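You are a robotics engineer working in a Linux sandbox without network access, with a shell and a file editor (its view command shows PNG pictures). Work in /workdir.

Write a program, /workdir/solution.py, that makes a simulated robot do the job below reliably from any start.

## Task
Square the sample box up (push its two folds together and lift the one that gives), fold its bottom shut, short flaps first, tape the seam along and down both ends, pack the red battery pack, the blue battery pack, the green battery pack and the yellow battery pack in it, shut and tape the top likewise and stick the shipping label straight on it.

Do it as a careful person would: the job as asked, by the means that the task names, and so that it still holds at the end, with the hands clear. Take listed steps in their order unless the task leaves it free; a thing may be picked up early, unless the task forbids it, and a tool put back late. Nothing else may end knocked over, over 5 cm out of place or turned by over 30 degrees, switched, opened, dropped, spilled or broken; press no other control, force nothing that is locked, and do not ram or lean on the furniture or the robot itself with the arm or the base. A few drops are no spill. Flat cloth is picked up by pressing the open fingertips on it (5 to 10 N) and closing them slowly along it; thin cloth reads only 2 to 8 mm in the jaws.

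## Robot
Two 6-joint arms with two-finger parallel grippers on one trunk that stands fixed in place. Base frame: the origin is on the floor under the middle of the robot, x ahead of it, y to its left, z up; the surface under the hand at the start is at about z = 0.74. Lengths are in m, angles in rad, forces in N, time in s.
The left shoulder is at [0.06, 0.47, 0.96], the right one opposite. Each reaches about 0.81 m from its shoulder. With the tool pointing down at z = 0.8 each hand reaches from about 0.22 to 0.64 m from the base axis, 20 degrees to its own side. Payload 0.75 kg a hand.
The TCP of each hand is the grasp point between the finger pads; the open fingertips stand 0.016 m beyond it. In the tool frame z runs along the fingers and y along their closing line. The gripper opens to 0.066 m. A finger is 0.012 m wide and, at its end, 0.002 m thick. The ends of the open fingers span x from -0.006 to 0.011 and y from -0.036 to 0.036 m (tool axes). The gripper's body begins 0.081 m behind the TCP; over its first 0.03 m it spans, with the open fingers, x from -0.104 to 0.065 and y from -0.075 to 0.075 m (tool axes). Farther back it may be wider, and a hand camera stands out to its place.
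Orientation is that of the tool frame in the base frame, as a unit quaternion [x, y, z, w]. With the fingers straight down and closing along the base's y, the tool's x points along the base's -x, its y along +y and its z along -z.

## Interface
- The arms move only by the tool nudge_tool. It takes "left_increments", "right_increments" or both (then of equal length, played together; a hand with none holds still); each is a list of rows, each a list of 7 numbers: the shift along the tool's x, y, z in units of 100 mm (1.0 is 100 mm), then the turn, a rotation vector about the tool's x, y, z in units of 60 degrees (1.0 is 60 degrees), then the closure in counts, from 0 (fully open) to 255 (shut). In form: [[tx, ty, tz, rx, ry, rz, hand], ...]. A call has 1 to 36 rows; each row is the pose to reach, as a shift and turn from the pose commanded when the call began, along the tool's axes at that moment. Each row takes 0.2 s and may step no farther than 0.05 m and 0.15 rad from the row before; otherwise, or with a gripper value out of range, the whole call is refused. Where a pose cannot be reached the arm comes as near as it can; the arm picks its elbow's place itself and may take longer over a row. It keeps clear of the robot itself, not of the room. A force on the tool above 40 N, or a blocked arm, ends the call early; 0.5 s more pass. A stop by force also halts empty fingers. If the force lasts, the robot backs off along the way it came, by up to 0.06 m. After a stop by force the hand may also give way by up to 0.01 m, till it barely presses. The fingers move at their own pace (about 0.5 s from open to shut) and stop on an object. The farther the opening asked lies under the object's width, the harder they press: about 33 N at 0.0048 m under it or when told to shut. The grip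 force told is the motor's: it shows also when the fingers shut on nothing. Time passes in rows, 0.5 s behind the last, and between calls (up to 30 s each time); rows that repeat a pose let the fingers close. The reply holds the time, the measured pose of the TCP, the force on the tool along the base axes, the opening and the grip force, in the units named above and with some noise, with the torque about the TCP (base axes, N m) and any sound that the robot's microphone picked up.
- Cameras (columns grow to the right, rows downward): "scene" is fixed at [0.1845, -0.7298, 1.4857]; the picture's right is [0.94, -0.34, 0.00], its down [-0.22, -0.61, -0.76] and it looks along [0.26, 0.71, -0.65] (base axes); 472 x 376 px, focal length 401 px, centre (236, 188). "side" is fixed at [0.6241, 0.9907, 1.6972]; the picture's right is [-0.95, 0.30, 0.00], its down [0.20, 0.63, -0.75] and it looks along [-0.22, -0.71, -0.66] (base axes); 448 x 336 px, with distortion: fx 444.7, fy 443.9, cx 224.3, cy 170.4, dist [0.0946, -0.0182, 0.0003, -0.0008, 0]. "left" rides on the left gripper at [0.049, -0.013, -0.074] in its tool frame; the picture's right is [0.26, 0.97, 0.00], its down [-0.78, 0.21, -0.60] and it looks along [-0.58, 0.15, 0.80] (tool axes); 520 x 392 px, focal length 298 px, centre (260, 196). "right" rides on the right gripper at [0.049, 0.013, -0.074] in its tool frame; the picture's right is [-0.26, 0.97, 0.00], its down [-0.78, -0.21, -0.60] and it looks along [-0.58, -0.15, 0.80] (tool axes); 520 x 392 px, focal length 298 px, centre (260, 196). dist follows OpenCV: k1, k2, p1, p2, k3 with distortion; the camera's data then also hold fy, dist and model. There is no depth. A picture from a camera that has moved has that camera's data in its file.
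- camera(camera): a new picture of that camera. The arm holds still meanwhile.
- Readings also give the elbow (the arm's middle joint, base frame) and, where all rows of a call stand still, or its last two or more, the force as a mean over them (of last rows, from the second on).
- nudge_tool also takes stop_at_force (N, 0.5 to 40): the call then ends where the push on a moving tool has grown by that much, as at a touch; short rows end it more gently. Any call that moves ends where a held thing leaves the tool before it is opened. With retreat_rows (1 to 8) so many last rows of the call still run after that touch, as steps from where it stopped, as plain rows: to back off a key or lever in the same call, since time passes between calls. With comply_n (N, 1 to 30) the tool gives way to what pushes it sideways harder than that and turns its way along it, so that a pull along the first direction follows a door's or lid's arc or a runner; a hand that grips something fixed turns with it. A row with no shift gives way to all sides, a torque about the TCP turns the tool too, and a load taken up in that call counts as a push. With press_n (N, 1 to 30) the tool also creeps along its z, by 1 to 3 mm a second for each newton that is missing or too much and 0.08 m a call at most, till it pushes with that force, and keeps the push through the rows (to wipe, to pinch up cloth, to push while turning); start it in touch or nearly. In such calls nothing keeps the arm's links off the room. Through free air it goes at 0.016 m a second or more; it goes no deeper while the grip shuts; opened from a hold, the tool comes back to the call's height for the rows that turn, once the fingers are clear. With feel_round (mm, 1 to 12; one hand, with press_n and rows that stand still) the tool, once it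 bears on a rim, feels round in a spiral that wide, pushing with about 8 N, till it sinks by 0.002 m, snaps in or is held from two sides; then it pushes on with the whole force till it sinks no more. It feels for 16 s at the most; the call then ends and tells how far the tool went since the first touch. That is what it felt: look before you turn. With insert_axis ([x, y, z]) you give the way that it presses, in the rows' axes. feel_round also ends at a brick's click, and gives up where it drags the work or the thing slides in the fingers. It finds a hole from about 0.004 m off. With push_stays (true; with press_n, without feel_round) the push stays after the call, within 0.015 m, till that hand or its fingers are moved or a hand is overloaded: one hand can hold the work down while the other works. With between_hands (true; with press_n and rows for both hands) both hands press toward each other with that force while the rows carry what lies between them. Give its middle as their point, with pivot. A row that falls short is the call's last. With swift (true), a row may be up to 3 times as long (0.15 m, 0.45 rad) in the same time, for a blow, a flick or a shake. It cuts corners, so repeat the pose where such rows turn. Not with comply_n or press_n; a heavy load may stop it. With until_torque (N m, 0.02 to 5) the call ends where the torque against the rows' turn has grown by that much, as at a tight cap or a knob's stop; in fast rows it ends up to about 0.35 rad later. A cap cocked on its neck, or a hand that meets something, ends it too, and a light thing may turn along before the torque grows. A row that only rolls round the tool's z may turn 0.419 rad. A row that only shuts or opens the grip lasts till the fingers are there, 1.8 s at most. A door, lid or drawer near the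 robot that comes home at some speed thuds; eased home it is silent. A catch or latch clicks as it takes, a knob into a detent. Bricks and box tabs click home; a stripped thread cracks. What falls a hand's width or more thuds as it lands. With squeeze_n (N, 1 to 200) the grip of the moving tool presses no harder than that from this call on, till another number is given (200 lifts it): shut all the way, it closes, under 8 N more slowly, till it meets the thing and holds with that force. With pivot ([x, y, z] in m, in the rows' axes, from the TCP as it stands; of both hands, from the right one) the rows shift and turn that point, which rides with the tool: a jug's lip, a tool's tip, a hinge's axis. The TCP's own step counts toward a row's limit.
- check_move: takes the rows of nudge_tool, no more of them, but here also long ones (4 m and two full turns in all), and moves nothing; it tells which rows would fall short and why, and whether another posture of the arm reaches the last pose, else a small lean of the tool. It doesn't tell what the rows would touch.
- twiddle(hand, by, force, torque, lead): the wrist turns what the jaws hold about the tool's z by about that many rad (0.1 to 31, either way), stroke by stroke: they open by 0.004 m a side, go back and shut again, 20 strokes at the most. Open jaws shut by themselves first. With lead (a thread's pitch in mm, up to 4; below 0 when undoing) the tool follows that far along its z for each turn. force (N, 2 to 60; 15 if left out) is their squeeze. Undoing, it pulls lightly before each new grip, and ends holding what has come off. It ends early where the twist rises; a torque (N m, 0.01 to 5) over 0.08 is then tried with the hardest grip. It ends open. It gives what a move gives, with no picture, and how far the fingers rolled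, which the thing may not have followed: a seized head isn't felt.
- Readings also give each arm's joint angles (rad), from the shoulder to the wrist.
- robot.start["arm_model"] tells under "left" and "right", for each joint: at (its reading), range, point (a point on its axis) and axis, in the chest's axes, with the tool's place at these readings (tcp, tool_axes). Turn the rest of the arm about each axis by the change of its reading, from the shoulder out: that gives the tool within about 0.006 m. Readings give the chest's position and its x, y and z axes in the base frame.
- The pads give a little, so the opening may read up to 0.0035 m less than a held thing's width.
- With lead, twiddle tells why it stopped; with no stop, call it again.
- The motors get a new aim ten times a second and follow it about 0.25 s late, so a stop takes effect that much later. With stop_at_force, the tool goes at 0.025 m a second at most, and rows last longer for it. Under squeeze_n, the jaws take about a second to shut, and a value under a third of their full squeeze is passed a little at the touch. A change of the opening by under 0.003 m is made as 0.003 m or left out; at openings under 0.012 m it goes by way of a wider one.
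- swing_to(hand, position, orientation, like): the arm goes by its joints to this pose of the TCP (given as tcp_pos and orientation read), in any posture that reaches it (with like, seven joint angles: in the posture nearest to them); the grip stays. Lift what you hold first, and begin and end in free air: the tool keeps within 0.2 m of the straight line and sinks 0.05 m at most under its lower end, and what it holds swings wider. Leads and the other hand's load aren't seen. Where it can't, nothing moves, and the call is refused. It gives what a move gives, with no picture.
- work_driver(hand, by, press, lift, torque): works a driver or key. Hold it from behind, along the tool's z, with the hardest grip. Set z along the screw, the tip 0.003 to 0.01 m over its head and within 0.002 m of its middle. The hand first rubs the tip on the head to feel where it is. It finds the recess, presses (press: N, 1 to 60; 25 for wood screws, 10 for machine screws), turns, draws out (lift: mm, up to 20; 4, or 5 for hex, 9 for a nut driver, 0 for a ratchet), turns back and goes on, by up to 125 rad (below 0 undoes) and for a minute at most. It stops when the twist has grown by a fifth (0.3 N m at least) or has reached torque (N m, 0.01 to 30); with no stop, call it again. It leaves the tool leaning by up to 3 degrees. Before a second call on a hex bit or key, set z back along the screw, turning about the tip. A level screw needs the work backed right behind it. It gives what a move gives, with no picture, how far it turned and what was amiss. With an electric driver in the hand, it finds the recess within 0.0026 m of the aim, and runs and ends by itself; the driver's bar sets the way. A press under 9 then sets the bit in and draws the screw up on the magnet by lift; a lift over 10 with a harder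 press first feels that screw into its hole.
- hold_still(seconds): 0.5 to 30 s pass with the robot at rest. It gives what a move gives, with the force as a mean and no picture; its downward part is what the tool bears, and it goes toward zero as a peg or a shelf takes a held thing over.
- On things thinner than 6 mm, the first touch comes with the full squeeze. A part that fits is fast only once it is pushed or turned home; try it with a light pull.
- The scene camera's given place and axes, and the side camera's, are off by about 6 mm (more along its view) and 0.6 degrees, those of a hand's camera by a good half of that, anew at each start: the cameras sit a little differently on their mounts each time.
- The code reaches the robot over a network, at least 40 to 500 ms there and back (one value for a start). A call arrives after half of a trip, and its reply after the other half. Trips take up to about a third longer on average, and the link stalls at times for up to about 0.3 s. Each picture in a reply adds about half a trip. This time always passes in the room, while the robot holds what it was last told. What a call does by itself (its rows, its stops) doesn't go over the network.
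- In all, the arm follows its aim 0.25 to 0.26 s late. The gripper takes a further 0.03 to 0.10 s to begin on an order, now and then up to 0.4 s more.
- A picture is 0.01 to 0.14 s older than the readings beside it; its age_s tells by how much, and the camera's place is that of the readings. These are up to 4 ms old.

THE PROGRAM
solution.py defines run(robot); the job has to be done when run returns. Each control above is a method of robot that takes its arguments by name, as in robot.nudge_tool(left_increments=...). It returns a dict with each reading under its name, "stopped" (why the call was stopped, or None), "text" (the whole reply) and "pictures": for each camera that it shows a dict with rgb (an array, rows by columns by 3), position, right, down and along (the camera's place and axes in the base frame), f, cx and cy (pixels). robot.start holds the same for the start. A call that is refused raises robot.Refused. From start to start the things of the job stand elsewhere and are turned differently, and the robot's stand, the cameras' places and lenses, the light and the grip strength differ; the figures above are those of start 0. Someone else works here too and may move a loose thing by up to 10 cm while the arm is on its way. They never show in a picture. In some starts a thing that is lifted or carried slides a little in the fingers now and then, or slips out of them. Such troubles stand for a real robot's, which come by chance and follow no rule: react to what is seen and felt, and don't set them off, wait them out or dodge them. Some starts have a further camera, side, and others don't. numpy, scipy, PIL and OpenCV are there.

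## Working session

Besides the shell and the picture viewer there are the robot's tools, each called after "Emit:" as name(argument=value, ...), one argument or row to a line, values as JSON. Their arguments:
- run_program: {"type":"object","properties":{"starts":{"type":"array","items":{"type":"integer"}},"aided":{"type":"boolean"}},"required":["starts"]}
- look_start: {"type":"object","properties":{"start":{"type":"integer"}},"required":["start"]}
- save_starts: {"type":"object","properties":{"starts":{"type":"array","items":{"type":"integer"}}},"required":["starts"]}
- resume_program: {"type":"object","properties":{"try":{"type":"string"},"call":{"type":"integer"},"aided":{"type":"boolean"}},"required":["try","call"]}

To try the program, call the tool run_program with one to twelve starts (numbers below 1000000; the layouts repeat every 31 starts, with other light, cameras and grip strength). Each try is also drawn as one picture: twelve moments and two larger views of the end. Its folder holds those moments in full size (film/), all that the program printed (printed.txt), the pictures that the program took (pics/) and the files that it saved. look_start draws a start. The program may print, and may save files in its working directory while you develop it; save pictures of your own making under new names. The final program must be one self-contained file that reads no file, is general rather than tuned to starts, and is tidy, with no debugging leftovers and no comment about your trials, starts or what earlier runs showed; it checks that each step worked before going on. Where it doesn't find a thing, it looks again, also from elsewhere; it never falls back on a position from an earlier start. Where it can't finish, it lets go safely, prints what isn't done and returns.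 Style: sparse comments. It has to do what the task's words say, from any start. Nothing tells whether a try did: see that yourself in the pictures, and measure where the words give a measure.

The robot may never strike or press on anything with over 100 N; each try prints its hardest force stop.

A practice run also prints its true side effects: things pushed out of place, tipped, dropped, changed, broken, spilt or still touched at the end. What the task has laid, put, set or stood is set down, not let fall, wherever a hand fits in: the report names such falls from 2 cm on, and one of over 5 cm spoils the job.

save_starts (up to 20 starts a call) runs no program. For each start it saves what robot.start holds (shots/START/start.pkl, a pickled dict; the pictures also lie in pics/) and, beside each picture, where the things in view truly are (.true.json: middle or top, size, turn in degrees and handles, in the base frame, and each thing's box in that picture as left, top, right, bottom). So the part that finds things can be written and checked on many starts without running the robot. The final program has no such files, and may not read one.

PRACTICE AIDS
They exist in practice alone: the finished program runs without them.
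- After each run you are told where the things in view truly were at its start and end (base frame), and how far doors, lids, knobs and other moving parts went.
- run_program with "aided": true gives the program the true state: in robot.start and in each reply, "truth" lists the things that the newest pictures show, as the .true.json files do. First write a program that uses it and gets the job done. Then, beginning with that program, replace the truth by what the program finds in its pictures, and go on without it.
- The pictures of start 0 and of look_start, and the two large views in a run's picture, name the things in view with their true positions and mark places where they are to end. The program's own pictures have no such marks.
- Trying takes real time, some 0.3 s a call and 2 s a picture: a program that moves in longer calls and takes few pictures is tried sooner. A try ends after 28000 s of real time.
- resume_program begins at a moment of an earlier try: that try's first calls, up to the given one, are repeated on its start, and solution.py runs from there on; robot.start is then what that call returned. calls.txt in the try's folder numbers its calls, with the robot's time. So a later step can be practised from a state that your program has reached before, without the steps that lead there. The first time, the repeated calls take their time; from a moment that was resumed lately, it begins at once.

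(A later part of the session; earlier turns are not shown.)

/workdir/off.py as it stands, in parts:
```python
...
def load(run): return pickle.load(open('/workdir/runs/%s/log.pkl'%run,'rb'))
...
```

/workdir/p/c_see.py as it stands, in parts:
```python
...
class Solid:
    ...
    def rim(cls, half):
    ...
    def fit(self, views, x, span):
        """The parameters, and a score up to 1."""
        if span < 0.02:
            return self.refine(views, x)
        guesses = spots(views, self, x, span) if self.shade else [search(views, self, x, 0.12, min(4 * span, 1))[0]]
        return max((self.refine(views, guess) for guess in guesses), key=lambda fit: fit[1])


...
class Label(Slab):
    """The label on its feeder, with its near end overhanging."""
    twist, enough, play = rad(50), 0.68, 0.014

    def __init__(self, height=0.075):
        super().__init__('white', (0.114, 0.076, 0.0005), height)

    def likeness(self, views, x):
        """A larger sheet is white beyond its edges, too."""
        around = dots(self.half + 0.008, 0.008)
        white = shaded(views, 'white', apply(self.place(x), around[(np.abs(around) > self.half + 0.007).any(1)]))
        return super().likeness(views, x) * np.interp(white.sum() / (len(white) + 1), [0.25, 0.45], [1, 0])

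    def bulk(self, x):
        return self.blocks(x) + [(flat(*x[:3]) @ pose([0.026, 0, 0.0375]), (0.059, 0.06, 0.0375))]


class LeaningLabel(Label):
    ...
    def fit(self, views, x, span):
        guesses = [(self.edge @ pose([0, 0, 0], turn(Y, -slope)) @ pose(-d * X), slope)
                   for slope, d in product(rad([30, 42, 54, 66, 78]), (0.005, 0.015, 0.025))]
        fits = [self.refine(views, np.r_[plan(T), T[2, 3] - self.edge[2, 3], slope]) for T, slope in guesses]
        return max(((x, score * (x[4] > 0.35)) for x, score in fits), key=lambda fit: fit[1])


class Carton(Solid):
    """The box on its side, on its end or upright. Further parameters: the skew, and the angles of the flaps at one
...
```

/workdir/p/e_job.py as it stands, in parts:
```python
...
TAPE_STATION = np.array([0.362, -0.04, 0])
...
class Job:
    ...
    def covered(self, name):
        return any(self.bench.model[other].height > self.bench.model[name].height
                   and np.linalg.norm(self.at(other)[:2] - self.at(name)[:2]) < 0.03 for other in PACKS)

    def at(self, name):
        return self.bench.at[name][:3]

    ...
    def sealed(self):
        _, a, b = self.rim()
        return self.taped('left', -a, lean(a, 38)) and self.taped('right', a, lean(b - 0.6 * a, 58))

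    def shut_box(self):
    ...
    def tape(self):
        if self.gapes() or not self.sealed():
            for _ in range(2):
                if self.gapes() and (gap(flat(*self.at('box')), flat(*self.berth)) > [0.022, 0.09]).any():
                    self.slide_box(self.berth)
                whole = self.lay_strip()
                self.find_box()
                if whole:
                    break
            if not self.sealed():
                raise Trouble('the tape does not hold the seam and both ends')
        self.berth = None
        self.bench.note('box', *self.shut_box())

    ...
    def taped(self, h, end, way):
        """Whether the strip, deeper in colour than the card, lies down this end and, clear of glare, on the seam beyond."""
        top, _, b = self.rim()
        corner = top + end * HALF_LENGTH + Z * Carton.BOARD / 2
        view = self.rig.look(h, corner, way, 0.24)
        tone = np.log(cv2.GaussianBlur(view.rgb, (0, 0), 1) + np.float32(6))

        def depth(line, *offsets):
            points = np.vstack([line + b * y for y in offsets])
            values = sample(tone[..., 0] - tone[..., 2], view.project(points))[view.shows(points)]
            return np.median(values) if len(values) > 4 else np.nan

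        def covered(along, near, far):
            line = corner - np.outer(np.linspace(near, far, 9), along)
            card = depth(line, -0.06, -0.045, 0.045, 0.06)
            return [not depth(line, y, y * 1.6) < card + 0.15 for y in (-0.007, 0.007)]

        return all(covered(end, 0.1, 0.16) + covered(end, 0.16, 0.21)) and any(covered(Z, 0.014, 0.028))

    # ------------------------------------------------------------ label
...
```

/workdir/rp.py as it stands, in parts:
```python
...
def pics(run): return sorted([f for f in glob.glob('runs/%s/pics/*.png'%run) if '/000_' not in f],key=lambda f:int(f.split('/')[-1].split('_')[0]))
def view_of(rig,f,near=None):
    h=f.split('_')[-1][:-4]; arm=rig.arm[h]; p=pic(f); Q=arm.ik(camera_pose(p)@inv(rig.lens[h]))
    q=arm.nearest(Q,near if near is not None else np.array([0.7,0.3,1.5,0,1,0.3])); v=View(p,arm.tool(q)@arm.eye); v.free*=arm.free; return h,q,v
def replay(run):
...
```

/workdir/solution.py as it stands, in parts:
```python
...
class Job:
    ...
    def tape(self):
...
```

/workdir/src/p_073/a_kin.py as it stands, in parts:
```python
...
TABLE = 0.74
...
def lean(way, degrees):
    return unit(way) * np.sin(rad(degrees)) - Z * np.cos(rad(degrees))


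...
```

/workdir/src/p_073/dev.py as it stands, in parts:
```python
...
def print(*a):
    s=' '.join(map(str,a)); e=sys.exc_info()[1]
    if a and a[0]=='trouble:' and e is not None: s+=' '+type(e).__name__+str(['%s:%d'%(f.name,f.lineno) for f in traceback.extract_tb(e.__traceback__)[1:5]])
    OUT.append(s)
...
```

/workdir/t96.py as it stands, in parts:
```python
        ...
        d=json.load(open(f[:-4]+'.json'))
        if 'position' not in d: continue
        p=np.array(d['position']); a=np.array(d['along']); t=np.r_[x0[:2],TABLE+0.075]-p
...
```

```bash
cd /workdir && cp -r p src/p_075_backup && python - <<'E'
def rep(f,a,b):
    s=open(f).read(); assert s.count(a)==1,(a,s.count(a)); open(f,'w').write(s.replace(a,b))
rep('p/c_see.py','''    """The label on its feeder, with its near end overhanging."""''','''    """The label on its feeder, with its near end overhanging. Being bright, it looks a little larger than it is."""''')
rep('p/c_see.py',"(0.114, 0.076, 0.0005)","(0.1148, 0.0768, 0.0005)")
rep('p/e_job.py','''        _, a, b = self.rim()
        return self.taped('left', -a, lean(a, 38)) and self.taped('right', a, lean(b - 0.6 * a, 58))
''','''        """How far the tape is seen to go down both ends; 0 if it does not hold the seam."""
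        _, a, b = self.rim()
        near = self.taped('left', -a, lean(a, 38))
        return near and min(near, self.taped('right', a, lean(b - 0.6 * a, 58)))
''')
rep('p/e_job.py','''                if whole:
                    break
            if not self.sealed():
                raise''','''                lap = self.sealed()
                if whole and not 0 < lap < 0.03:
                    break
            if not lap:
                raise''')
rep('p/e_job.py','''"""Whether the strip, deeper in colour than the card, lies down this end and, clear of glare, on the seam beyond."""''','''"""How far the strip, deeper in colour than the card, goes down this end; 0 unless it lies on the seam beyond."""''')
rep('p/e_job.py','''        return all(covered(end, 0.1, 0.16) + covered(end, 0.16, 0.21)) and any(covered(Z, 0.014, 0.028))
''','''        if not all(covered(end, 0.1, 0.16) + covered(end, 0.16, 0.21)) or not any(covered(Z, 0.014, 0.028)):
            return 0
        return 0.033 if any(covered(Z, 0.026, 0.04)) else 0.021
''')
E
grep -n "def attempt" -A42 p/e_job.py; grep -n "sealed()" p/*.py
cat > t97.py <<'E'
import sys; runs=sys.argv[1:]; sys.argv=['x']
exec(open('rp.py').read())
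cv2.setNumThreads(1)
for run in runs:
    job=replay(run); rig=job.rig; x0=job.bench.at['label']*[1,1,1,0]; F=pics(run)
    h,q,v=view_of(rig,F[-1]); r=[]; H=2*Carton.RIM+Carton.BOARD
    for e in (-0.0008,0):
        m=Label(H); m.half=m.half+[e/2,e/2,0]
        x,s=m.fit([v],np.r_[TAPE_STATION,0]+[0.02,0,0,0],0.08); r.append('%s %.2f'%((x*[1000,1000,57.3,1000]).round(1),s))
    print('B',run[-3:],F[-1].split('/')[-1][:-4],' | '.join(r),flush=True)
    out=[]
    for f in F[22:]:
        d=json.load(open(f[:-4]+'.json'))
        if 'position' not in d: continue
        p=np.array(d['position']); a=np.array(d['along']); t=np.r_[x0[:2],TABLE+0.075]-p
        if np.linalg.norm(t)<0.33 and a@t/np.linalg.norm(t)>0.96 and int(f.split('/')[-1].split('_')[0])>800: out.append(f)
    if run[-3:] in ('324','325','328','331'):
      for f in out[(6 if run[-3:]=='324' else 1):][:5]:
        h,q,v=view_of(rig,f); r=[]
        for e in (-0.0008,0):
            m=Label(); m.half=m.half+[e/2,e/2,0]
            x,s=max(m.fit([v],x0,0.01),m.fit([v],x0,m.stray),key=lambda t:t[1]); r.append('%s %.2f'%((x*[1000,1000,57.3,1000]).round(1),s))
        print('S',run[-3:],f.split('/')[-1][:-4],' | '.join(r),flush=True)
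E
export OMP_NUM_THREADS=1 OPENBLAS_NUM_THREADS=1
(timeout 100 python t97.py 075_start331 075_start324 075_start322 075_start323 075_start326 > /tmp/o1.txt 2>&1 &
timeout 100 python t97.py 075_start325 075_start328 075_start327 075_start329 075_start330 075_start310 > /tmp/o2.txt 2>&1 ; wait); sort /tmp/o1.txt /tmp/o2.txt
```

```text
155:    def attempt(self, action, *args):
156-        for self.setbacks in range(6):
157-            try:
158-                if self.setbacks and 'box' in self.bench.at:
159-                    self.find_box()
160-                    if self.gapes():
161-                        self.slide_box(self.berth)
162-                return action(*args)
163-            except (Trouble, ValueError, ArithmeticError, IndexError, cv2.error) as trouble:
164-                print('trouble:', trouble)
165-                self.recover()
166-        raise Trouble('all attempts have failed')
167-
168-    def recover(self):
169-        """Sets down what is held and takes the hands away."""
170-        for h in HANDS:
171-            self.rig.arm[h].point = TIP
172-            with suppress(Trouble):
173-                self.lift(h)
174-        for h in HANDS * 2:
175-            with suppress(Trouble):
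176-                if h == 'right' and self.gun is not None:
177-                    self.return_gun()
178-                self.rig.park(h)
179-
180-    def lift(self, h):
181-        rig = self.rig
182-        for rise in (0.1, 0.05, 0.02):
183-            q = rig.arm[h].moved(rig.goal[h], rise * unit(Z - 0.5 * rig.aim(h)[:3, 2] * [1, 1, 0]))
184-            if rig.arm[h].margin(q) > 0:
185-                return rig.sweep(h, q, step=0.015)
186-
187-    # ------------------------------------------------------------ packs
188-
189-    def nearer(self, point):
190-        return min(HANDS, key=lambda h: np.linalg.norm(point - self.rig.arm[h].base))
191-
192-    def find_pack(self, name):
193-        """It may also lie higher or lower than was thought. Should it stand on edge, it is laid down."""
194-        bench = self.bench
195-        for _ in range(4):
196-            heights = [bench.model[name].height] + [Pack.THICK * k for k in (1, 2, 3)]
197-            models = [Pack(name, z) for k, z in enumerate(heights) if k == 0 or abs(z - heights[0]) > 0.01]
p/e_job.py:1010:        if self.gapes() or not self.sealed():
p/e_job.py:1016:                lap = self.sealed()
B 310 899_left [389.9  10.   -0.8   1.5] 0.96 | [390.3   9.8  -0.6   0.8] 0.98
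B 322 1068_right [390.6 -15.5   2.3   1.5] 1.00 | [391.1 -15.3   2.3   0.6] 1.00
B 323 985_right [388.3 -14.6   0.5   1.1] 0.98 | [388.8 -14.4   0.4   0.1] 0.98
B 324 1395_right [390.2 -10.2  -4.5   0.8] 1.00 | [390.7 -10.   -4.5  -0.3] 1.00
B 325 1019_left [390.5  17.8   7.9   0.7] 0.98 | [391.   17.6   7.9  -0.3] 0.98
B 326 1155_left [392.    3.7  -0.7   1.5] 1.00 | [392.4   3.5  -0.6   0.7] 1.00
B 327 962_left [394.8   7.   -0.9   1.2] 1.00 | [395.5   6.6  -0.9   0.3] 1.00
B 328 1039_right [387.   -2.9  -0.2   1.2] 1.00 | [387.5  -2.7  -0.2   0.3] 1.00
B 329 942_left [392.7  12.5   0.8   1.1] 1.00 | [393.2  12.3   0.8   0.1] 1.00
B 330 986_left [395.9   4.1   1.3   0.5] 1.00 | [396.4   3.9   1.3  -0.6] 1.00
B 331 1156_left [389.9  19.2   3.5   1.1] 1.00 | [390.4  18.9   3.6   0.1] 1.00
S 324 1101_left [627.2  41.5  24.2   0.3] 0.51 | [603.3  30.4  25.    1. ] 1.00
S 324 1192_left [586.4  22.5  23.8   0.8] 0.58 | [586.9  22.4  23.7   0.9] 0.98
S 324 1195_left [587.2  22.8  23.6   1. ] 0.81 | [587.6  22.5  23.7   0.7] 0.98
S 324 1198_left [587.1  22.8  23.6   0.9] 0.69 | [587.6  22.6  23.6   0.8] 0.96
S 324 1266_left [586.4  22.   23.6   1. ] 0.71 | [587.   21.8  23.5   0.9] 0.92
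S 325 972_left [604.9  91.1  10.5   0.9] 0.96 | [605.5  90.7  10.6   0.2] 0.95
S 325 975_left [604.3  90.9  10.4   0.9] 0.96 | [604.9  90.6  10.6   0.2] 0.90
S 328 986_left [579.7  58.1 -13.5   1.1] 0.98 | [580.3  57.7 -13.4   0.4] 0.94
S 328 989_left [579.1  58.3 -13.6   1. ] 0.83 | [579.7  58.  -13.3   0.4] 0.94
S 328 997_left [575.   59.5 -13.9   0.4] 0.81 | [588.3  55.8 -13.6  -0. ] 0.67
S 331 1100_left [585.  105.7   1.    1.2] 0.84 | [585.4 105.3   1.2   0.8] 0.92
S 331 1103_left [584.6 105.6   1.    1. ] 0.75 | [585.1 105.3   1.1   0.7] 0.85
```

```bash
cd /workdir && grep -n "glimpse" p/c_see.py && ./mkf.sh && diff runs/075_start322/solution.py solution.py; awk 'length>130' solution.py | wc -l; python -m pyflakes solution.py 2>&1 | head -5; python - <<'E'
import importlib.util, types
s=importlib.util.spec_from_file_location('s','solution.py'); m=importlib.util.module_from_spec(s); s.loader.exec_module(m)
import numpy as np
for before,strips in ((0,[(True,.033)]),(0,[(True,.021),(True,.021)]),(0,[(True,0)]),(0,[(False,0),(True,.033)]),(0,[(False,.033),(False,0)]),(.021,[])):
    j=m.Job.__new__(m.Job); laps=iter([before]+[l for _,l in strips]); ws=iter([w for w,_ in strips]); n=[]
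    j.gapes=lambda:False; j.sealed=lambda:next(laps); j.lay_strip=lambda:(n.append(1),next(ws))[1]; j.find_box=lambda:None
    j.shut_box=lambda:(0,0); j.bench=types.SimpleNamespace(note=lambda *a:None)
    try: j.tape(); r='ok'
    except m.Trouble as t: r=str(t)
    print(before,strips,len(n),r)
E
cp -r p src/p_076
```

```text
204:    shade, enough, glimpse, play, stray, rims = None, 0.5, 0.34, 0.006, 0.14, {}
330:    enough, glimpse = 0.3, 0.22
806c806
<     """The label on its feeder, with its near end overhanging."""
---
>     """The label on its feeder, with its near end overhanging. Being bright, it looks a little larger than it is."""
810c810
<         super().__init__('white', (0.114, 0.076, 0.0005), height)
---
>         super().__init__('white', (0.1148, 0.0768, 0.0005), height)
2134a2135
>         """How far the tape is seen to go down both ends; 0 if it does not hold the seam."""
2136c2137,2138
<         return self.taped('left', -a, lean(a, 38)) and self.taped('right', a, lean(b - 0.6 * a, 58))
---
>         near = self.taped('left', -a, lean(a, 38))
>         return near and min(near, self.taped('right', a, lean(b - 0.6 * a, 58)))
2153c2155,2156
<                 if whole:
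---
>                 lap = self.sealed()
>                 if whole and not 0 < lap < 0.03:
2155c2158
<             if not self.sealed():
---
>             if not lap:
2236c2239
<         """Whether the strip, deeper in colour than the card, lies down this end and, clear of glare, on the seam beyond."""
---
>         """How far the strip, deeper in colour than the card, goes down this end; 0 unless it lies on the seam beyond."""
2252c2255,2257
<         return all(covered(end, 0.1, 0.16) + covered(end, 0.16, 0.21)) and any(covered(Z, 0.014, 0.028))
---
>         if not all(covered(end, 0.1, 0.16) + covered(end, 0.16, 0.21)) or not any(covered(Z, 0.014, 0.028)):
>             return 0
>         return 0.033 if any(covered(Z, 0.026, 0.04)) else 0.021
0
python3.13: No module named pyflakes
0 [(True, 0.033)] 1 ok
0 [(True, 0.021), (True, 0.021)] 2 ok
0 [(True, 0)] 1 the tape does not hold the seam and both ends
0 [(False, 0), (True, 0.033)] 2 ok
0 [(False, 0.033), (False, 0)] 2 the tape does not hold the seam and both ends
0.021 [] 0 ok
```

Emit:
run_program(
  starts=[324,320,332,333,334,335,336,337,338,339,340,341],
  aided=false,
)

```text
start 324: the program ran to its end; ended at 2180 s after 1052 calls; force stops 0; side effects: none; picture: runs/078_start324/film.png
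truly, at the start (base frame, m): sample box middle [0.517, -0.193, 0.742], turned -102.0 degrees; battery pack middle [0.377, 0.0, 0.75], turned 82.0 degrees; sample box inside top [0.478, -0.185, 0.818], turned -102.0 degrees; battery pack middle [0.308, 0.135, 0.75], turned 60.0 degrees; battery pack middle [0.481, 0.007, 0.75], turned -1.0 degrees; battery pack middle [0.446, 0.111, 0.75], turned 10.0 degrees; shipping label middle [0.61, 0.029, 0.815], turned -65.0 degrees; clipboard middle [0.5, 0.275, 0.746], turned -88.0 degrees; sample box back bottom flap middle [0.403, -0.322, 0.751], turned to 0.0 degrees (shut 90.0, open 0.0); sample box front bottom flap middle [0.435, -0.176, 0.742], turned to 0.0 degrees (shut 90.0, open 0.0); label feeder middle [0.633, 0.04, 0.777], turned -65.0 degrees; sample box left bottom flap middle [0.446, -0.142, 0.748], turned to 0.0 degrees (shut 90.0, open 0.0); sample box right bottom flap middle [0.4, -0.357, 0.744], turned to -0.0 degrees (shut 90.0, open 0.0); sample box back wall middle [0.485, -0.34, 0.751], turned to 178.0 degrees (shut 90.0, open 0.0); sample box left wall middle [0.524, -0.159, 0.748], turned to 2.0 degrees (shut 90.0, open 0.0); sample box right wall middle [0.478, -0.374, 0.744], turned to 2.0 degrees (shut 90.0, open 0.0)
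truly, at the end (base frame, m): sample box middle [0.371, -0.116, 0.787], turned 175.0 degrees; battery pack middle [0.376, -0.039, 0.753], turned 85.0 degrees; sample box inside top [0.377, -0.039, 0.748], turned 175.0 degrees; battery pack middle [0.37, -0.042, 0.773], turned 85.0 degrees; battery pack middle [0.375, -0.038, 0.793], turned 86.0 degrees; battery pack middle [0.375, -0.038, 0.813], turned 85.0 degrees; shipping label middle [0.397, -0.003, 0.835], turned -89.0 degrees; sample box front top flap middle [0.374, -0.078, 0.833], turned to 90.1 degrees (shut 90.0, open 0.0); red tape gun middle [0.5, -0.535, 0.769], turned 7.0 degrees; clipboard middle [0.5, 0.275, 0.746], turned -88.0 degrees
truly, parts that move: sample box back bottom flap turns from 90 (shut) to 0 (open) degrees: 0 at the start, 0 to 90.3 on the way, 90 at the end; sample box front bottom flap turns from 90 (shut) to 0 (open) degrees: 0 at the start, -0.8 to 90.3 on the way, 90 at the end; sample box left bottom flap turns from 90 (shut) to 0 (open) degrees: 0 at the start, 0 to 153.2 on the way, 89.7 at the end; sample box right bottom flap turns from 90 (shut) to 0 (open) degrees: -0 at the start, -0 to 153.8 on the way, 89.7 at the end; sample box back wall turns from 90 (shut) to 0 (open) degrees: 178 at the start, 45 to 178 on the way, 92.6 at the end; sample box left wall turns from 90 (shut) to 0 (open) degrees: 2 at the start, 2 to 135 on the way, 87.4 at the end; sample box right wall turns from 90 (shut) to 0 (open) degrees: 2 at the start, 2 to 135 on the way, 87.4 at the end; sample box back top flap turns from 90 (shut) to 0 (open) degrees: 0 at the start, -85.4 to 90.3 on the way, 90.3 at the end
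trouble: stopped in row 7 (right hand): the held thing left the tool; the commanded pose is now the measured one
trouble: the label is not on the box
done

start 320: the program ran to its end; ended at 2747 s after 1278 calls; force stops 0; side effects: none; picture: runs/078_start320/film.png
truly, at the start (base frame, m): battery pack middle [0.319, -0.059, 0.75], turned -1.0 degrees; sample box inside top [0.486, -0.254, 0.818], turned -112.0 degrees; battery pack middle [0.294, 0.108, 0.75], turned -94.0 degrees; battery pack middle [0.473, -0.074, 0.75], turned 0.0 degrees; battery pack middle [0.415, 0.044, 0.75], turned -175.0 degrees; shipping label middle [0.6, -0.054, 0.815], turned -77.0 degrees; clipboard middle [0.5, 0.175, 0.746], turned -88.0 degrees; sample box front bottom flap middle [0.445, -0.237, 0.742], turned to 0.0 degrees (shut 90.0, open 0.0); sample box left bottom flap middle [0.462, -0.206, 0.748], turned to 0.0 degrees (shut 90.0, open 0.0); sample box back bottom flap middle [0.389, -0.376, 0.751], turned to 0.0 degrees (shut 90.0, open 0.0); sample box left wall middle [0.536, -0.236, 0.748], turned to 2.0 degrees (shut 90.0, open 0.0); sample box right bottom flap middle [0.38, -0.411, 0.744], turned to -0.0 degrees (shut 90.0, open 0.0); sample box back wall middle [0.467, -0.408, 0.751], turned to 178.0 degrees (shut 90.0, open 0.0); label feeder middle [0.626, -0.048, 0.777], turned -77.0 degrees; sample box right wall middle [0.454, -0.441, 0.744], turned to 2.0 degrees (shut 90.0, open 0.0); sample box left top flap middle [0.61, -0.266, 0.748], turned to 0.0 degrees (shut 90.0, open 0.0)
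truly, at the end (base frame, m): sample box middle [0.376, -0.064, 0.787], turned -178.0 degrees; battery pack middle [0.372, 0.012, 0.753], turned 91.0 degrees; sample box inside top [0.374, 0.013, 0.748], turned -178.0 degrees; battery pack middle [0.372, 0.013, 0.773], turned -88.0 degrees; battery pack middle [0.371, 0.012, 0.793], turned 91.0 degrees; battery pack middle [0.371, 0.011, 0.813], turned -89.0 degrees; shipping label middle [0.4, -0.017, 0.836], turned -88.0 degrees; sample box back top flap middle [0.367, 0.051, 0.833], turned to 90.2 degrees (shut 90.0, open 0.0); sample box back wall middle [0.366, 0.09, 0.787], turned to 92.5 degrees (shut 90.0, open 0.0)
truly, parts that move: sample box front bottom flap turns from 90 (shut) to 0 (open) degrees: 0 at the start, -0.3 to 90.3 on the way, 90 at the end; sample box left bottom flap turns from 90 (shut) to 0 (open) degrees: 0 at the start, 0 to 152.9 on the way, 89.7 at the end; sample box back bottom flap turns from 90 (shut) to 0 (open) degrees: 0 at the start, 0 to 90.4 on the way, 90 at the end; sample box left wall turns from 90 (shut) to 0 (open) degrees: 2 at the start, 2 to 135 on the way, 87.5 at the end; sample box right bottom flap turns from 90 (shut) to 0 (open) degrees: -0 at the start, -0 to 153.2 on the way, 89.7 at the end; sample box back wall turns from 90 (shut) to 0 (open) degrees: 178 at the start, 45 to 178 on the way, 92.5 at the end; sample box right wall turns from 90 (shut) to 0 (open) degrees: 2 at the start, 2 to 135 on the way, 87.5 at the end; sample box left top flap turns from 90 (shut) to 0 (open) degrees: 0 at the start, -0.1 to 150.8 on the way, 90.8 at the end
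trouble: there is no room for the packs
trouble: the flat box does not come to its place
done

start 332: the program ran to its end; ended at 2604 s after 1040 calls; force stops 0; side effects: none; picture: runs/078_start332/film.png
truly, at the start (base frame, m): battery pack middle [0.345, 0.037, 0.75], turned 5.0 degrees; sample box inside top [0.415, -0.115, 0.818], turned -90.0 degrees; battery pack middle [0.38, 0.17, 0.75], turned -3.0 degrees; battery pack middle [0.486, 0.078, 0.75], turned -18.0 degrees; battery pack middle [0.525, 0.175, 0.75], turned 4.0 degrees; shipping label middle [0.66, 0.12, 0.815], turned -90.0 degrees; sample box back bottom flap middle [0.371, -0.265, 0.751], turned to 0.0 degrees (shut 90.0, open 0.0); sample box front bottom flap middle [0.371, -0.115, 0.742], turned to 0.0 degrees (shut 90.0, open 0.0); sample box left bottom flap middle [0.375, -0.08, 0.748], turned to 0.0 degrees (shut 90.0, open 0.0); sample box back wall middle [0.455, -0.265, 0.751], turned to 178.0 degrees (shut 90.0, open 0.0); sample box left wall middle [0.455, -0.08, 0.748], turned to 2.0 degrees (shut 90.0, open 0.0); sample box right bottom flap middle [0.375, -0.3, 0.744], turned to -0.0 degrees (shut 90.0, open 0.0); sample box right wall middle [0.455, -0.3, 0.744], turned to 2.0 degrees (shut 90.0, open 0.0); sample box back top flap middle [0.539, -0.265, 0.751], turned to 0.0 degrees (shut 90.0, open 0.0); sample box front top flap middle [0.539, -0.115, 0.742], turned to 0.0 degrees (shut 90.0, open 0.0); sample box left top flap middle [0.535, -0.08, 0.748], turned to 0.0 degrees (shut 90.0, open 0.0)
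truly, at the end (base frame, m): sample box middle [0.373, -0.085, 0.787], turned -177.0 degrees; battery pack middle [0.367, -0.007, 0.753], turned 92.0 degrees; battery pack middle [0.366, -0.011, 0.773], turned 93.0 degrees; battery pack middle [0.367, -0.01, 0.793], turned 93.0 degrees; battery pack middle [0.366, -0.009, 0.813], turned 93.0 degrees; shipping label middle [0.385, 0.02, 0.835], turned -87.0 degrees; red tape gun middle [0.517, -0.498, 0.769], turned 10.0 degrees; sample box front top flap middle [0.371, -0.047, 0.833], turned to 90.2 degrees (shut 90.0, open 0.0); sample box back top flap middle [0.361, 0.03, 0.833], turned to 90.3 degrees (shut 90.0, open 0.0); clipboard middle [0.55, 0.325, 0.746], turned -88.0 degrees; sample box back wall middle [0.359, 0.068, 0.787], turned to 92.5 degrees (shut 90.0, open 0.0)
truly, parts that move: sample box back bottom flap turns from 90 (shut) to 0 (open) degrees: 0 at the start, 0 to 90.3 on the way, 90 at the end; sample box front bottom flap turns from 90 (shut) to 0 (open) degrees: 0 at the start, 0 to 90.4 on the way, 90 at the end; sample box left bottom flap turns from 90 (shut) to 0 (open) degrees: 0 at the start, 0 to 153 on the way, 89.7 at the end; sample box back wall turns from 90 (shut) to 0 (open) degrees: 178 at the start, 45 to 178 on the way, 92.5 at the end; sample box left wall turns from 90 (shut) to 0 (open) degrees: 2 at the start, 2 to 135 on the way, 87.5 at the end; sample box right bottom flap turns from 90 (shut) to 0 (open) degrees: -0 at the start, -0 to 153.5 on the way, 89.7 at the end; sample box right wall turns from 90 (shut) to 0 (open) degrees: 2 at the start, 2 to 135 on the way, 87.5 at the end; sample box back top flap turns from 90 (shut) to 0 (open) degrees: 0 at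 the start, -84.2 to 90.4 on the way, 90.3 at the end
trouble: stopped in row 21 (right hand): the held thing left the tool; the commanded pose is now the measured one
trouble: the right hand cannot reach [ 0.38 -0.38  0.82]
done

start 333: the program ran to its end; ended at 2678 s after 1137 calls; force stops 0; side effects: none; picture: runs/078_start333/film.png
truly, at the start (base frame, m): sample box middle [0.412, -0.223, 0.742], turned -85.0 degrees; battery pack middle [0.336, -0.042, 0.75], turned 148.0 degrees; sample box inside top [0.373, -0.227, 0.818], turned -85.0 degrees; battery pack middle [0.325, 0.076, 0.75], turned 17.0 degrees; battery pack middle [0.47, -0.025, 0.75], turned 85.0 degrees; battery pack middle [0.49, 0.087, 0.75], turned -6.0 degrees; shipping label middle [0.575, -0.09, 0.815], turned -68.0 degrees; sample box back wall middle [0.426, -0.372, 0.751], turned to 178.0 degrees (shut 90.0, open 0.0); sample box back bottom flap middle [0.342, -0.38, 0.751], turned to 0.0 degrees (shut 90.0, open 0.0); sample box front bottom flap middle [0.329, -0.231, 0.742], turned to 0.0 degrees (shut 90.0, open 0.0); sample box left wall middle [0.409, -0.188, 0.748], turned to 2.0 degrees (shut 90.0, open 0.0); sample box left bottom flap middle [0.33, -0.195, 0.748], turned to 0.0 degrees (shut 90.0, open 0.0); sample box right wall middle [0.429, -0.408, 0.744], turned to 2.0 degrees (shut 90.0, open 0.0); sample box right bottom flap middle [0.349, -0.414, 0.744], turned to -0.0 degrees (shut 90.0, open 0.0); sample box back top flap middle [0.509, -0.365, 0.751], turned to 0.0 degrees (shut 90.0, open 0.0); sample box front top flap middle [0.496, -0.216, 0.742], turned to 0.0 degrees (shut 90.0, open 0.0)
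truly, at the end (base frame, m): sample box middle [0.372, -0.082, 0.787], turned -179.0 degrees; battery pack middle [0.367, -0.005, 0.753], turned 92.0 degrees; sample box inside top [0.37, -0.005, 0.748], turned -179.0 degrees; battery pack middle [0.368, -0.008, 0.773], turned 91.0 degrees; battery pack middle [0.365, -0.004, 0.793], turned -89.0 degrees; battery pack middle [0.365, -0.004, 0.813], turned 92.0 degrees; shipping label middle [0.389, -0.022, 0.835], turned -92.0 degrees; red tape gun middle [0.475, -0.578, 0.769], turned 21.0 degrees; sample box front top flap middle [0.371, -0.044, 0.833], turned to 90.3 degrees (shut 90.0, open 0.0); clipboard middle [0.5, 0.225, 0.746], turned -88.0 degrees; sample box back top flap middle [0.363, 0.033, 0.833], turned to 90.3 degrees (shut 90.0, open 0.0)
truly, parts that move: sample box back wall turns from 90 (shut) to 0 (open) degrees: 178 at the start, 45 to 178 on the way, 92.5 at the end; sample box back bottom flap turns from 90 (shut) to 0 (open) degrees: 0 at the start, 0 to 90.3 on the way, 90 at the end; sample box front bottom flap turns from 90 (shut) to 0 (open) degrees: 0 at the start, -1 to 90.3 on the way, 90 at the end; sample box left wall turns from 90 (shut) to 0 (open) degrees: 2 at the start, 2 to 135 on the way, 87.5 at the end; sample box left bottom flap turns from 90 (shut) to 0 (open) degrees: 0 at the start, 0 to 153.4 on the way, 89.7 at the end; sample box right wall turns from 90 (shut) to 0 (open) degrees: 2 at the start, 2 to 135 on the way, 87.5 at the end; sample box right bottom flap turns from 90 (shut) to 0 (open) degrees: -0 at the start, -0 to 153.2 on the way, 89.7 at the end; sample box back top flap turns from 90 (shut) to 0 (open) degrees: 0 at the start, -82.2 to 90.3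 on the way, 90.3 at the end
trouble: stopped in row 12 (left hand): the held thing left the tool; the commanded pose is now the measured one
trouble: the right hand cannot get to its work
trouble: the tape gun has slid in the fingers
trouble: stopped in row 7 (right hand): the held thing left the tool; the commanded pose is now the measured one
done

start 334: the program ran to its end; ended at 2056 s after 949 calls; force stops 1, the hardest at 49 N; side effects: none; picture: runs/078_start334/film.png
truly, at the start (base frame, m): sample box middle [0.427, -0.09, 0.742], turned -67.0 degrees; battery pack middle [0.304, 0.099, 0.75], turned 2.0 degrees; sample box inside top [0.391, -0.106, 0.818], turned -67.0 degrees; battery pack middle [0.343, 0.187, 0.75], turned -8.0 degrees; battery pack middle [0.472, 0.143, 0.75], turned -3.0 degrees; battery pack middle [0.493, 0.233, 0.75], turned -15.0 degrees; shipping label middle [0.615, 0.181, 0.815], turned -85.0 degrees; sample box left bottom flap middle [0.34, -0.089, 0.748], turned to 0.0 degrees (shut 90.0, open 0.0); sample box left wall middle [0.414, -0.058, 0.748], turned to 2.0 degrees (shut 90.0, open 0.0); sample box front bottom flap middle [0.35, -0.123, 0.742], turned to 0.0 degrees (shut 90.0, open 0.0); sample box left top flap middle [0.487, -0.027, 0.748], turned to 0.0 degrees (shut 90.0, open 0.0); sample box front top flap middle [0.505, -0.057, 0.742], turned to 0.0 degrees (shut 90.0, open 0.0); sample box back bottom flap middle [0.409, -0.261, 0.751], turned to 0.0 degrees (shut 90.0, open 0.0); sample box back wall middle [0.486, -0.228, 0.751], turned to 178.0 degrees (shut 90.0, open 0.0); sample box back top flap middle [0.564, -0.195, 0.751], turned to 0.0 degrees (shut 90.0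, open 0.0); clipboard middle [0.5, 0.375, 0.746], turned -88.0 degrees
truly, at the end (base frame, m): sample box middle [0.378, -0.082, 0.787], turned -179.0 degrees; battery pack middle [0.373, -0.01, 0.753], turned 91.0 degrees; sample box inside top [0.376, -0.005, 0.748], turned -179.0 degrees; battery pack middle [0.375, -0.007, 0.773], turned 91.0 degrees; battery pack middle [0.374, -0.007, 0.793], turned 91.0 degrees; battery pack middle [0.373, -0.007, 0.813], turned 91.0 degrees; shipping label middle [0.399, 0.016, 0.835], turned -89.0 degrees; red tape gun middle [0.478, -0.495, 0.769], turned 9.0 degrees; clipboard middle [0.5, 0.375, 0.746], turned -88.0 degrees; spare tape roll middle [0.36, -0.635, 0.764], turned 90.0 degrees; sample box front top flap middle [0.377, -0.044, 0.833], turned to 90.1 degrees (shut 90.0, open 0.0); sample box back top flap middle [0.369, 0.033, 0.833], turned to 90.3 degrees (shut 90.0, open 0.0)
truly, parts that move: sample box left bottom flap turns from 90 (shut) to 0 (open) degrees: 0 at the start, 0 to 148.3 on the way, 89.7 at the end; sample box left wall turns from 90 (shut) to 0 (open) degrees: 2 at the start, 2 to 135 on the way, 87.5 at the end; sample box front bottom flap turns from 90 (shut) to 0 (open) degrees: 0 at the start, -0.8 to 90.3 on the way, 90 at the end; sample box left top flap turns from 90 (shut) to 0 (open) degrees: 0 at the start, 0 to 154 on the way, 90.6 at the end; sample box front top flap turns from 90 (shut) to 0 (open) degrees: 0 at the start, -85.6 to 90.3 on the way, 90.1 at the end; sample box back bottom flap turns from 90 (shut) to 0 (open) degrees: 0 at the start, 0 to 90.3 on the way, 90 at the end; sample box back wall turns from 90 (shut) to 0 (open) degrees: 178 at the start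, 45 to 178 on the way, 92.5 at the end; sample box back top flap turns from 90 (shut) to 0 (open) degrees: 0 at the start, -86.3 to 90.4 on the way, 90.3 at the end
trouble: stopped in row 4 (left hand): the force on the tool passed its limit at 49 N (the readings are from after the stop); the commanded pose is now the measured one
done

start 335: the program ran to its end; ended at 1937 s after 910 calls; force stops 0; side effects: none; picture: runs/078_start335/film.png
truly, at the start (base frame, m): sample box middle [0.44, -0.113, 0.742], turned -68.0 degrees; battery pack middle [0.326, 0.105, 0.75], turned -4.0 degrees; sample box inside top [0.403, -0.128, 0.818], turned -68.0 degrees; battery pack middle [0.306, 0.211, 0.75], turned 68.0 degrees; battery pack middle [0.456, 0.074, 0.75], turned -14.0 degrees; battery pack middle [0.488, 0.178, 0.75], turned 18.0 degrees; shipping label middle [0.613, 0.084, 0.815], turned -90.0 degrees; sample box left bottom flap middle [0.353, -0.111, 0.748], turned to 0.0 degrees (shut 90.0, open 0.0); sample box front bottom flap middle [0.362, -0.145, 0.742], turned to 0.0 degrees (shut 90.0, open 0.0); sample box left wall middle [0.427, -0.081, 0.748], turned to 2.0 degrees (shut 90.0, open 0.0); clipboard middle [0.5, 0.325, 0.746], turned -88.0 degrees; sample box left top flap middle [0.501, -0.051, 0.748], turned to 0.0 degrees (shut 90.0, open 0.0); sample box front top flap middle [0.518, -0.082, 0.742], turned to 0.0 degrees (shut 90.0, open 0.0); sample box back bottom flap middle [0.418, -0.284, 0.751], turned to 0.0 degrees (shut 90.0, open 0.0); sample box back wall middle [0.496, -0.252, 0.751], turned to 178.0 degrees (shut 90.0, open 0.0); sample box right bottom flap middle [0.435, -0.315, 0.744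], turned to -0.0 degrees (shut 90.0, open 0.0)
truly, at the end (base frame, m): sample box middle [0.374, -0.103, 0.787], turned 178.0 degrees; battery pack middle [0.369, -0.022, 0.753], turned 90.0 degrees; sample box inside top [0.376, -0.027, 0.748], turned 178.0 degrees; battery pack middle [0.376, -0.028, 0.773], turned 89.0 degrees; battery pack middle [0.374, -0.031, 0.793], turned 89.0 degrees; battery pack middle [0.375, -0.032, 0.813], turned 88.0 degrees; shipping label middle [0.399, 0.002, 0.835], turned -92.0 degrees; red tape gun middle [0.484, -0.456, 0.769], turned 7.0 degrees; sample box front top flap middle [0.375, -0.065, 0.833], turned to 90.2 degrees (shut 90.0, open 0.0); clipboard middle [0.5, 0.325, 0.746], turned -88.0 degrees
truly, parts that move: sample box left bottom flap turns from 90 (shut) to 0 (open) degrees: 0 at the start, 0 to 153.5 on the way, 89.7 at the end; sample box front bottom flap turns from 90 (shut) to 0 (open) degrees: 0 at the start, 0 to 90.3 on the way, 90 at the end; sample box left wall turns from 90 (shut) to 0 (open) degrees: 2 at the start, 2 to 135 on the way, 87.6 at the end; sample box left top flap turns from 90 (shut) to 0 (open) degrees: 0 at the start, 0 to 152.9 on the way, 90.9 at the end; sample box front top flap turns from 90 (shut) to 0 (open) degrees: 0 at the start, -85.1 to 90.3 on the way, 90.2 at the end; sample box back bottom flap turns from 90 (shut) to 0 (open) degrees: 0 at the start, 0 to 90.4 on the way, 90 at the end; sample box back wall turns from 90 (shut) to 0 (open) degrees: 178 at the start, 45 to 178 on the way, 92.4 at the end; sample box right bottom flap turns from 90 (shut) to 0 (open) degrees: -0 at the start, -0 to 153.6 on the way, 89.7 at the end
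done

start 336: the program ran to its end; ended at 2561 s after 1089 calls; force stops 0; side effects: none; picture: runs/078_start336/film.png
truly, at the start (base frame, m): sample box middle [0.397, -0.19, 0.742], turned -103.0 degrees; battery pack middle [0.598, -0.078, 0.75], turned -54.0 degrees; sample box inside top [0.358, -0.181, 0.818], turned -103.0 degrees; battery pack middle [0.341, 0.122, 0.75], turned 17.0 degrees; battery pack middle [0.391, 0.002, 0.75], turned -160.0 degrees; battery pack middle [0.475, 0.091, 0.75], turned -1.0 degrees; shipping label middle [0.595, 0.091, 0.815], turned -88.0 degrees; sample box left wall middle [0.405, -0.156, 0.748], turned to 2.0 degrees (shut 90.0, open 0.0); sample box left bottom flap middle [0.327, -0.138, 0.748], turned to 0.0 degrees (shut 90.0, open 0.0); sample box front bottom flap middle [0.315, -0.171, 0.742], turned to 0.0 degrees (shut 90.0, open 0.0); sample box back wall middle [0.362, -0.336, 0.751], turned to 178.0 degrees (shut 90.0, open 0.0); sample box left top flap middle [0.483, -0.175, 0.748], turned to 0.0 degrees (shut 90.0, open 0.0); sample box back bottom flap middle [0.281, -0.317, 0.751], turned to 0.0 degrees (shut 90.0, open 0.0); sample box front top flap middle [0.479, -0.21, 0.742], turned to 0.0 degrees (shut 90.0, open 0.0); sample box back top flap middle [0.444, -0.356, 0.751], turned to 0.0 degrees (shut 90.0, open 0.0); clipboard middle [0.5, 0.275, 0.746], turned -88.0 degrees
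truly, at the end (base frame, m): sample box middle [0.277, -0.064, 0.787], turned 157.0 degrees; battery pack middle [0.302, 0.006, 0.753], turned 67.0 degrees; sample box inside top [0.308, 0.006, 0.748], turned 157.0 degrees; battery pack middle [0.305, 0.009, 0.773], turned 67.0 degrees; battery pack middle [0.305, 0.008, 0.793], turned -113.0 degrees; battery pack middle [0.305, 0.01, 0.813], turned 67.0 degrees; shipping label middle [0.386, 0.01, 0.836], turned -89.0 degrees; red tape gun middle [0.443, -0.574, 0.769], turned 11.0 degrees; sample box front top flap middle [0.292, -0.029, 0.833], turned to 90.2 degrees (shut 90.0, open 0.0)
truly, parts that move: sample box left wall turns from 90 (shut) to 0 (open) degrees: 2 at the start, 2 to 135 on the way, 87.4 at the end; sample box left bottom flap turns from 90 (shut) to 0 (open) degrees: 0 at the start, 0 to 153.5 on the way, 89.7 at the end; sample box front bottom flap turns from 90 (shut) to 0 (open) degrees: 0 at the start, -0.3 to 90.3 on the way, 90 at the end; sample box back wall turns from 90 (shut) to 0 (open) degrees: 178 at the start, 45 to 178 on the way, 92.6 at the end; sample box left top flap turns from 90 (shut) to 0 (open) degrees: 0 at the start, 0 to 150.8 on the way, 90.8 at the end; sample box back bottom flap turns from 90 (shut) to 0 (open) degrees: 0 at the start, 0 to 90.4 on the way, 90 at the end; sample box front top flap turns from 90 (shut) to 0 (open) degrees: 0 at the start, -84.3 to 90.4 on the way, 90.2 at the end; sample box back top flap turns from 90 (shut) to 0 (open) degrees: 0 at the start, -85.4 to 90.4 on the way, 89.6 at the end
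trouble: stopped in row 1 (right hand): the held thing left the tool; the commanded pose is now the measured one
trouble: stopped in row 29 (right hand): the held thing left the tool; the commanded pose is now the measured one
trouble: stopped in row 9 (right hand): the held thing left the tool; the commanded pose is now the measured one
trouble: stopped in row 11 (left hand): the held thing left the tool; the commanded pose is now the measured one
the label is not straight
done

start 337: the program ran to its end; ended at 2430 s after 1021 calls; force stops 0; side effects: none; picture: runs/078_start337/film.png
truly, at the start (base frame, m): sample box middle [0.455, -0.115, 0.742], turned -90.0 degrees; battery pack middle [0.381, 0.045, 0.75], turned -11.0 degrees; sample box inside top [0.415, -0.115, 0.818], turned -90.0 degrees; battery pack middle [0.329, 0.157, 0.75], turned -63.0 degrees; battery pack middle [0.543, 0.096, 0.75], turned 172.0 degrees; battery pack middle [0.525, 0.175, 0.75], turned 4.0 degrees; shipping label middle [0.66, 0.12, 0.815], turned -90.0 degrees; sample box left bottom flap middle [0.375, -0.08, 0.748], turned to 0.0 degrees (shut 90.0, open 0.0); sample box front bottom flap middle [0.371, -0.115, 0.742], turned to 0.0 degrees (shut 90.0, open 0.0); sample box left wall middle [0.455, -0.08, 0.748], turned to 2.0 degrees (shut 90.0, open 0.0); sample box back bottom flap middle [0.371, -0.265, 0.751], turned to 0.0 degrees (shut 90.0, open 0.0); sample box back wall middle [0.455, -0.265, 0.751], turned to 178.0 degrees (shut 90.0, open 0.0); sample box right bottom flap middle [0.375, -0.3, 0.744], turned to -0.0 degrees (shut 90.0, open 0.0); sample box left top flap middle [0.535, -0.08, 0.748], turned to 0.0 degrees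 (shut 90.0, open 0.0); sample box front top flap middle [0.539, -0.115, 0.742], turned to 0.0 degrees (shut 90.0, open 0.0); sample box right wall middle [0.455, -0.3, 0.744], turned to 2.0 degrees (shut 90.0, open 0.0)
truly, at the end (base frame, m): sample box middle [0.372, -0.08, 0.787], turned -179.0 degrees; battery pack middle [0.363, -0.001, 0.753], turned 95.0 degrees; sample box inside top [0.37, -0.003, 0.748], turned -179.0 degrees; battery pack middle [0.365, -0.009, 0.773], turned 91.0 degrees; battery pack middle [0.366, -0.006, 0.793], turned -88.0 degrees; battery pack middle [0.372, -0.011, 0.813], turned 94.0 degrees; shipping label middle [0.39, 0.023, 0.836], turned -88.0 degrees; red tape gun middle [0.512, -0.509, 0.769], turned 5.0 degrees; sample box front top flap middle [0.371, -0.042, 0.833], turned to 90.2 degrees (shut 90.0, open 0.0); sample box back top flap middle [0.363, 0.035, 0.833], turned to 90.3 degrees (shut 90.0, open 0.0)
truly, parts that move: sample box left bottom flap turns from 90 (shut) to 0 (open) degrees: 0 at the start, 0 to 153 on the way, 89.7 at the end; sample box front bottom flap turns from 90 (shut) to 0 (open) degrees: 0 at the start, -1.2 to 90.3 on the way, 90 at the end; sample box left wall turns from 90 (shut) to 0 (open) degrees: 2 at the start, 2 to 135 on the way, 87.5 at the end; sample box back bottom flap turns from 90 (shut) to 0 (open) degrees: 0 at the start, 0 to 90.4 on the way, 90 at the end; sample box back wall turns from 90 (shut) to 0 (open) degrees: 178 at the start, 45 to 178 on the way, 92.5 at the end; sample box right bottom flap turns from 90 (shut) to 0 (open) degrees: -0 at the start, -0 to 154.1 on the way, 89.7 at the end; sample box left top flap turns from 90 (shut) to 0 (open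) degrees: 0 at the start, 0 to 149.3 on the way, 90 at the end; sample box front top flap turns from 90 (shut) to 0 (open) degrees: 0 at the start, -82.6 to 90.3 on the way, 90.2 at the end
trouble: the yellow pack is not in the fingers
trouble: the box has been moved
done

start 338: the program ran to its end; ended at 2132 s after 949 calls; force stops 0; side effects: none; picture: runs/078_start338/film.png
truly, at the start (base frame, m): sample box middle [0.537, -0.167, 0.742], turned -84.0 degrees; battery pack middle [0.374, 0.011, 0.75], turned 162.0 degrees; sample box inside top [0.497, -0.171, 0.818], turned -84.0 degrees; battery pack middle [0.343, 0.245, 0.75], turned -102.0 degrees; battery pack middle [0.511, 0.04, 0.75], turned -27.0 degrees; battery pack middle [0.458, 0.169, 0.75], turned 20.0 degrees; shipping label middle [0.676, 0.157, 0.815], turned -93.0 degrees; sample box left bottom flap middle [0.454, -0.14, 0.748], turned to 0.0 degrees (shut 90.0, open 0.0); sample box front bottom flap middle [0.453, -0.175, 0.742], turned to 0.0 degrees (shut 90.0, open 0.0); sample box left wall middle [0.533, -0.132, 0.748], turned to 2.0 degrees (shut 90.0, open 0.0); sample box back bottom flap middle [0.469, -0.324, 0.751], turned to 0.0 degrees (shut 90.0, open 0.0); sample box right bottom flap middle [0.476, -0.359, 0.744], turned to -0.0 degrees (shut 90.0, open 0.0); sample box back wall middle [0.552, -0.316, 0.751], turned to 178.0 degrees (shut 90.0, open 0.0); sample box left top flap middle [0.613, -0.124, 0.748], turned to 0.0 degrees (shut 90.0, open 0.0); sample box front top flap middle [0.62, -0.158, 0.742], turned to 0.0 degrees (shut 90.0, open 0.0); clipboard middle [0.55, 0.325, 0.746], turned -88.0 degrees
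truly, at the end (base frame, m): sample box middle [0.365, -0.103, 0.787], turned 179.0 degrees; battery pack middle [0.367, -0.023, 0.753], turned -90.0 degrees; sample box inside top [0.366, -0.027, 0.748], turned 179.0 degrees; battery pack middle [0.36, -0.014, 0.773], turned -91.0 degrees; battery pack middle [0.362, -0.025, 0.793], turned 90.0 degrees; battery pack middle [0.362, -0.027, 0.813], turned 89.0 degrees; shipping label middle [0.384, 0.003, 0.835], turned -92.0 degrees; sample box front top flap middle [0.366, -0.065, 0.833], turned to 90.3 degrees (shut 90.0, open 0.0); clipboard middle [0.55, 0.325, 0.746], turned -88.0 degrees
truly, parts that move: sample box left bottom flap turns from 90 (shut) to 0 (open) degrees: 0 at the start, 0 to 153.5 on the way, 89.7 at the end; sample box front bottom flap turns from 90 (shut) to 0 (open) degrees: 0 at the start, -1.4 to 90.3 on the way, 90 at the end; sample box left wall turns from 90 (shut) to 0 (open) degrees: 2 at the start, 2 to 135 on the way, 87.5 at the end; sample box back bottom flap turns from 90 (shut) to 0 (open) degrees: 0 at the start, 0 to 90.4 on the way, 90 at the end; sample box right bottom flap turns from 90 (shut) to 0 (open) degrees: -0 at the start, -0.1 to 153.6 on the way, 89.7 at the end; sample box back wall turns from 90 (shut) to 0 (open) degrees: 178 at the start, 45 to 178 on the way, 92.5 at the end; sample box left top flap turns from 90 (shut) to 0 (open) degrees: 0 at the start, 0 to 154 on the way, 92.9 at the end; sample box front top flap turns from 90 (shut) to 0 (open) degrees: 0 at the start, -84.1 to 90.4 on the way, 90.3 at the end
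trouble: stopped in row 3 (left hand): the held thing left the tool; the commanded pose is now the measured one
done

start 339: the program ran to its end; ended at 2607 s after 1015 calls; force stops 0; side effects: none; picture: runs/078_start339/film.png
truly, at the start (base frame, m): sample box middle [0.405, -0.115, 0.742], turned -90.0 degrees; battery pack middle [0.394, 0.072, 0.75], turned 158.0 degrees; sample box inside top [0.365, -0.115, 0.818], turned -90.0 degrees; battery pack middle [0.33, 0.17, 0.75], turned -3.0 degrees; battery pack middle [0.595, -0.026, 0.75], turned 79.0 degrees; battery pack middle [0.475, 0.175, 0.75], turned 4.0 degrees; shipping label middle [0.61, 0.12, 0.815], turned -90.0 degrees; sample box left bottom flap middle [0.325, -0.08, 0.748], turned to 0.0 degrees (shut 90.0, open 0.0); sample box front bottom flap middle [0.321, -0.115, 0.742], turned to 0.0 degrees (shut 90.0, open 0.0); sample box left wall middle [0.405, -0.08, 0.748], turned to 2.0 degrees (shut 90.0, open 0.0); sample box back bottom flap middle [0.321, -0.265, 0.751], turned to 0.0 degrees (shut 90.0, open 0.0); sample box back wall middle [0.405, -0.265, 0.751], turned to 178.0 degrees (shut 90.0, open 0.0); sample box left top flap middle [0.485, -0.08, 0.748], turned to 0.0 degrees (shut 90.0, open 0.0); sample box front top flap middle [0.489, -0.115, 0.742], turned to 0.0 degrees (shut 90.0, open 0.0); sample box right bottom flap middle [0.325, -0.3, 0.744], turned to -0.0 degrees (shut 90.0, open 0.0); sample box right wall middle [0.405, -0.3, 0.744], turned to 2.0 degrees (shut 90.0, open 0.0)
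truly, at the end (base frame, m): sample box middle [0.371, -0.097, 0.787], turned -177.0 degrees; battery pack middle [0.364, -0.024, 0.753], turned -88.0 degrees; sample box inside top [0.367, -0.02, 0.748], turned -177.0 degrees; battery pack middle [0.364, -0.021, 0.773], turned -88.0 degrees; battery pack middle [0.366, -0.018, 0.793], turned 93.0 degrees; battery pack middle [0.364, -0.02, 0.813], turned 93.0 degrees; shipping label middle [0.39, 0.014, 0.835], turned -86.0 degrees; red tape gun middle [0.469, -0.5, 0.769], turned 6.0 degrees; sample box front top flap middle [0.369, -0.058, 0.833], turned to 90.2 degrees (shut 90.0, open 0.0); clipboard middle [0.5, 0.325, 0.746], turned -88.0 degrees
truly, parts that move: sample box left bottom flap turns from 90 (shut) to 0 (open) degrees: 0 at the start, 0 to 153.6 on the way, 89.7 at the end; sample box front bottom flap turns from 90 (shut) to 0 (open) degrees: 0 at the start, -0.6 to 90.4 on the way, 90 at the end; sample box left wall turns from 90 (shut) to 0 (open) degrees: 2 at the start, 2 to 135 on the way, 88 at the end; sample box back bottom flap turns from 90 (shut) to 0 (open) degrees: 0 at the start, 0 to 90.4 on the way, 90 at the end; sample box back wall turns from 90 (shut) to 0 (open) degrees: 178 at the start, 45 to 178 on the way, 92 at the end; sample box left top flap turns from 90 (shut) to 0 (open) degrees: 0 at the start, 0 to 145.2 on the way, 90 at the end; sample box front top flap turns from 90 (shut) to 0 (open) degrees: 0 at the start, -79.8 to 90.3 on the way, 90.2 at the end; sample box right bottom flap turns from 90 (shut) to 0 (open) degrees: -0 at the start, -0 to 153.5 on the way, 89.7 at the end
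done

start 340: the program ran to its end; ended at 2015 s after 866 calls; force stops 0; side effects: none; picture: runs/078_start340/film.png
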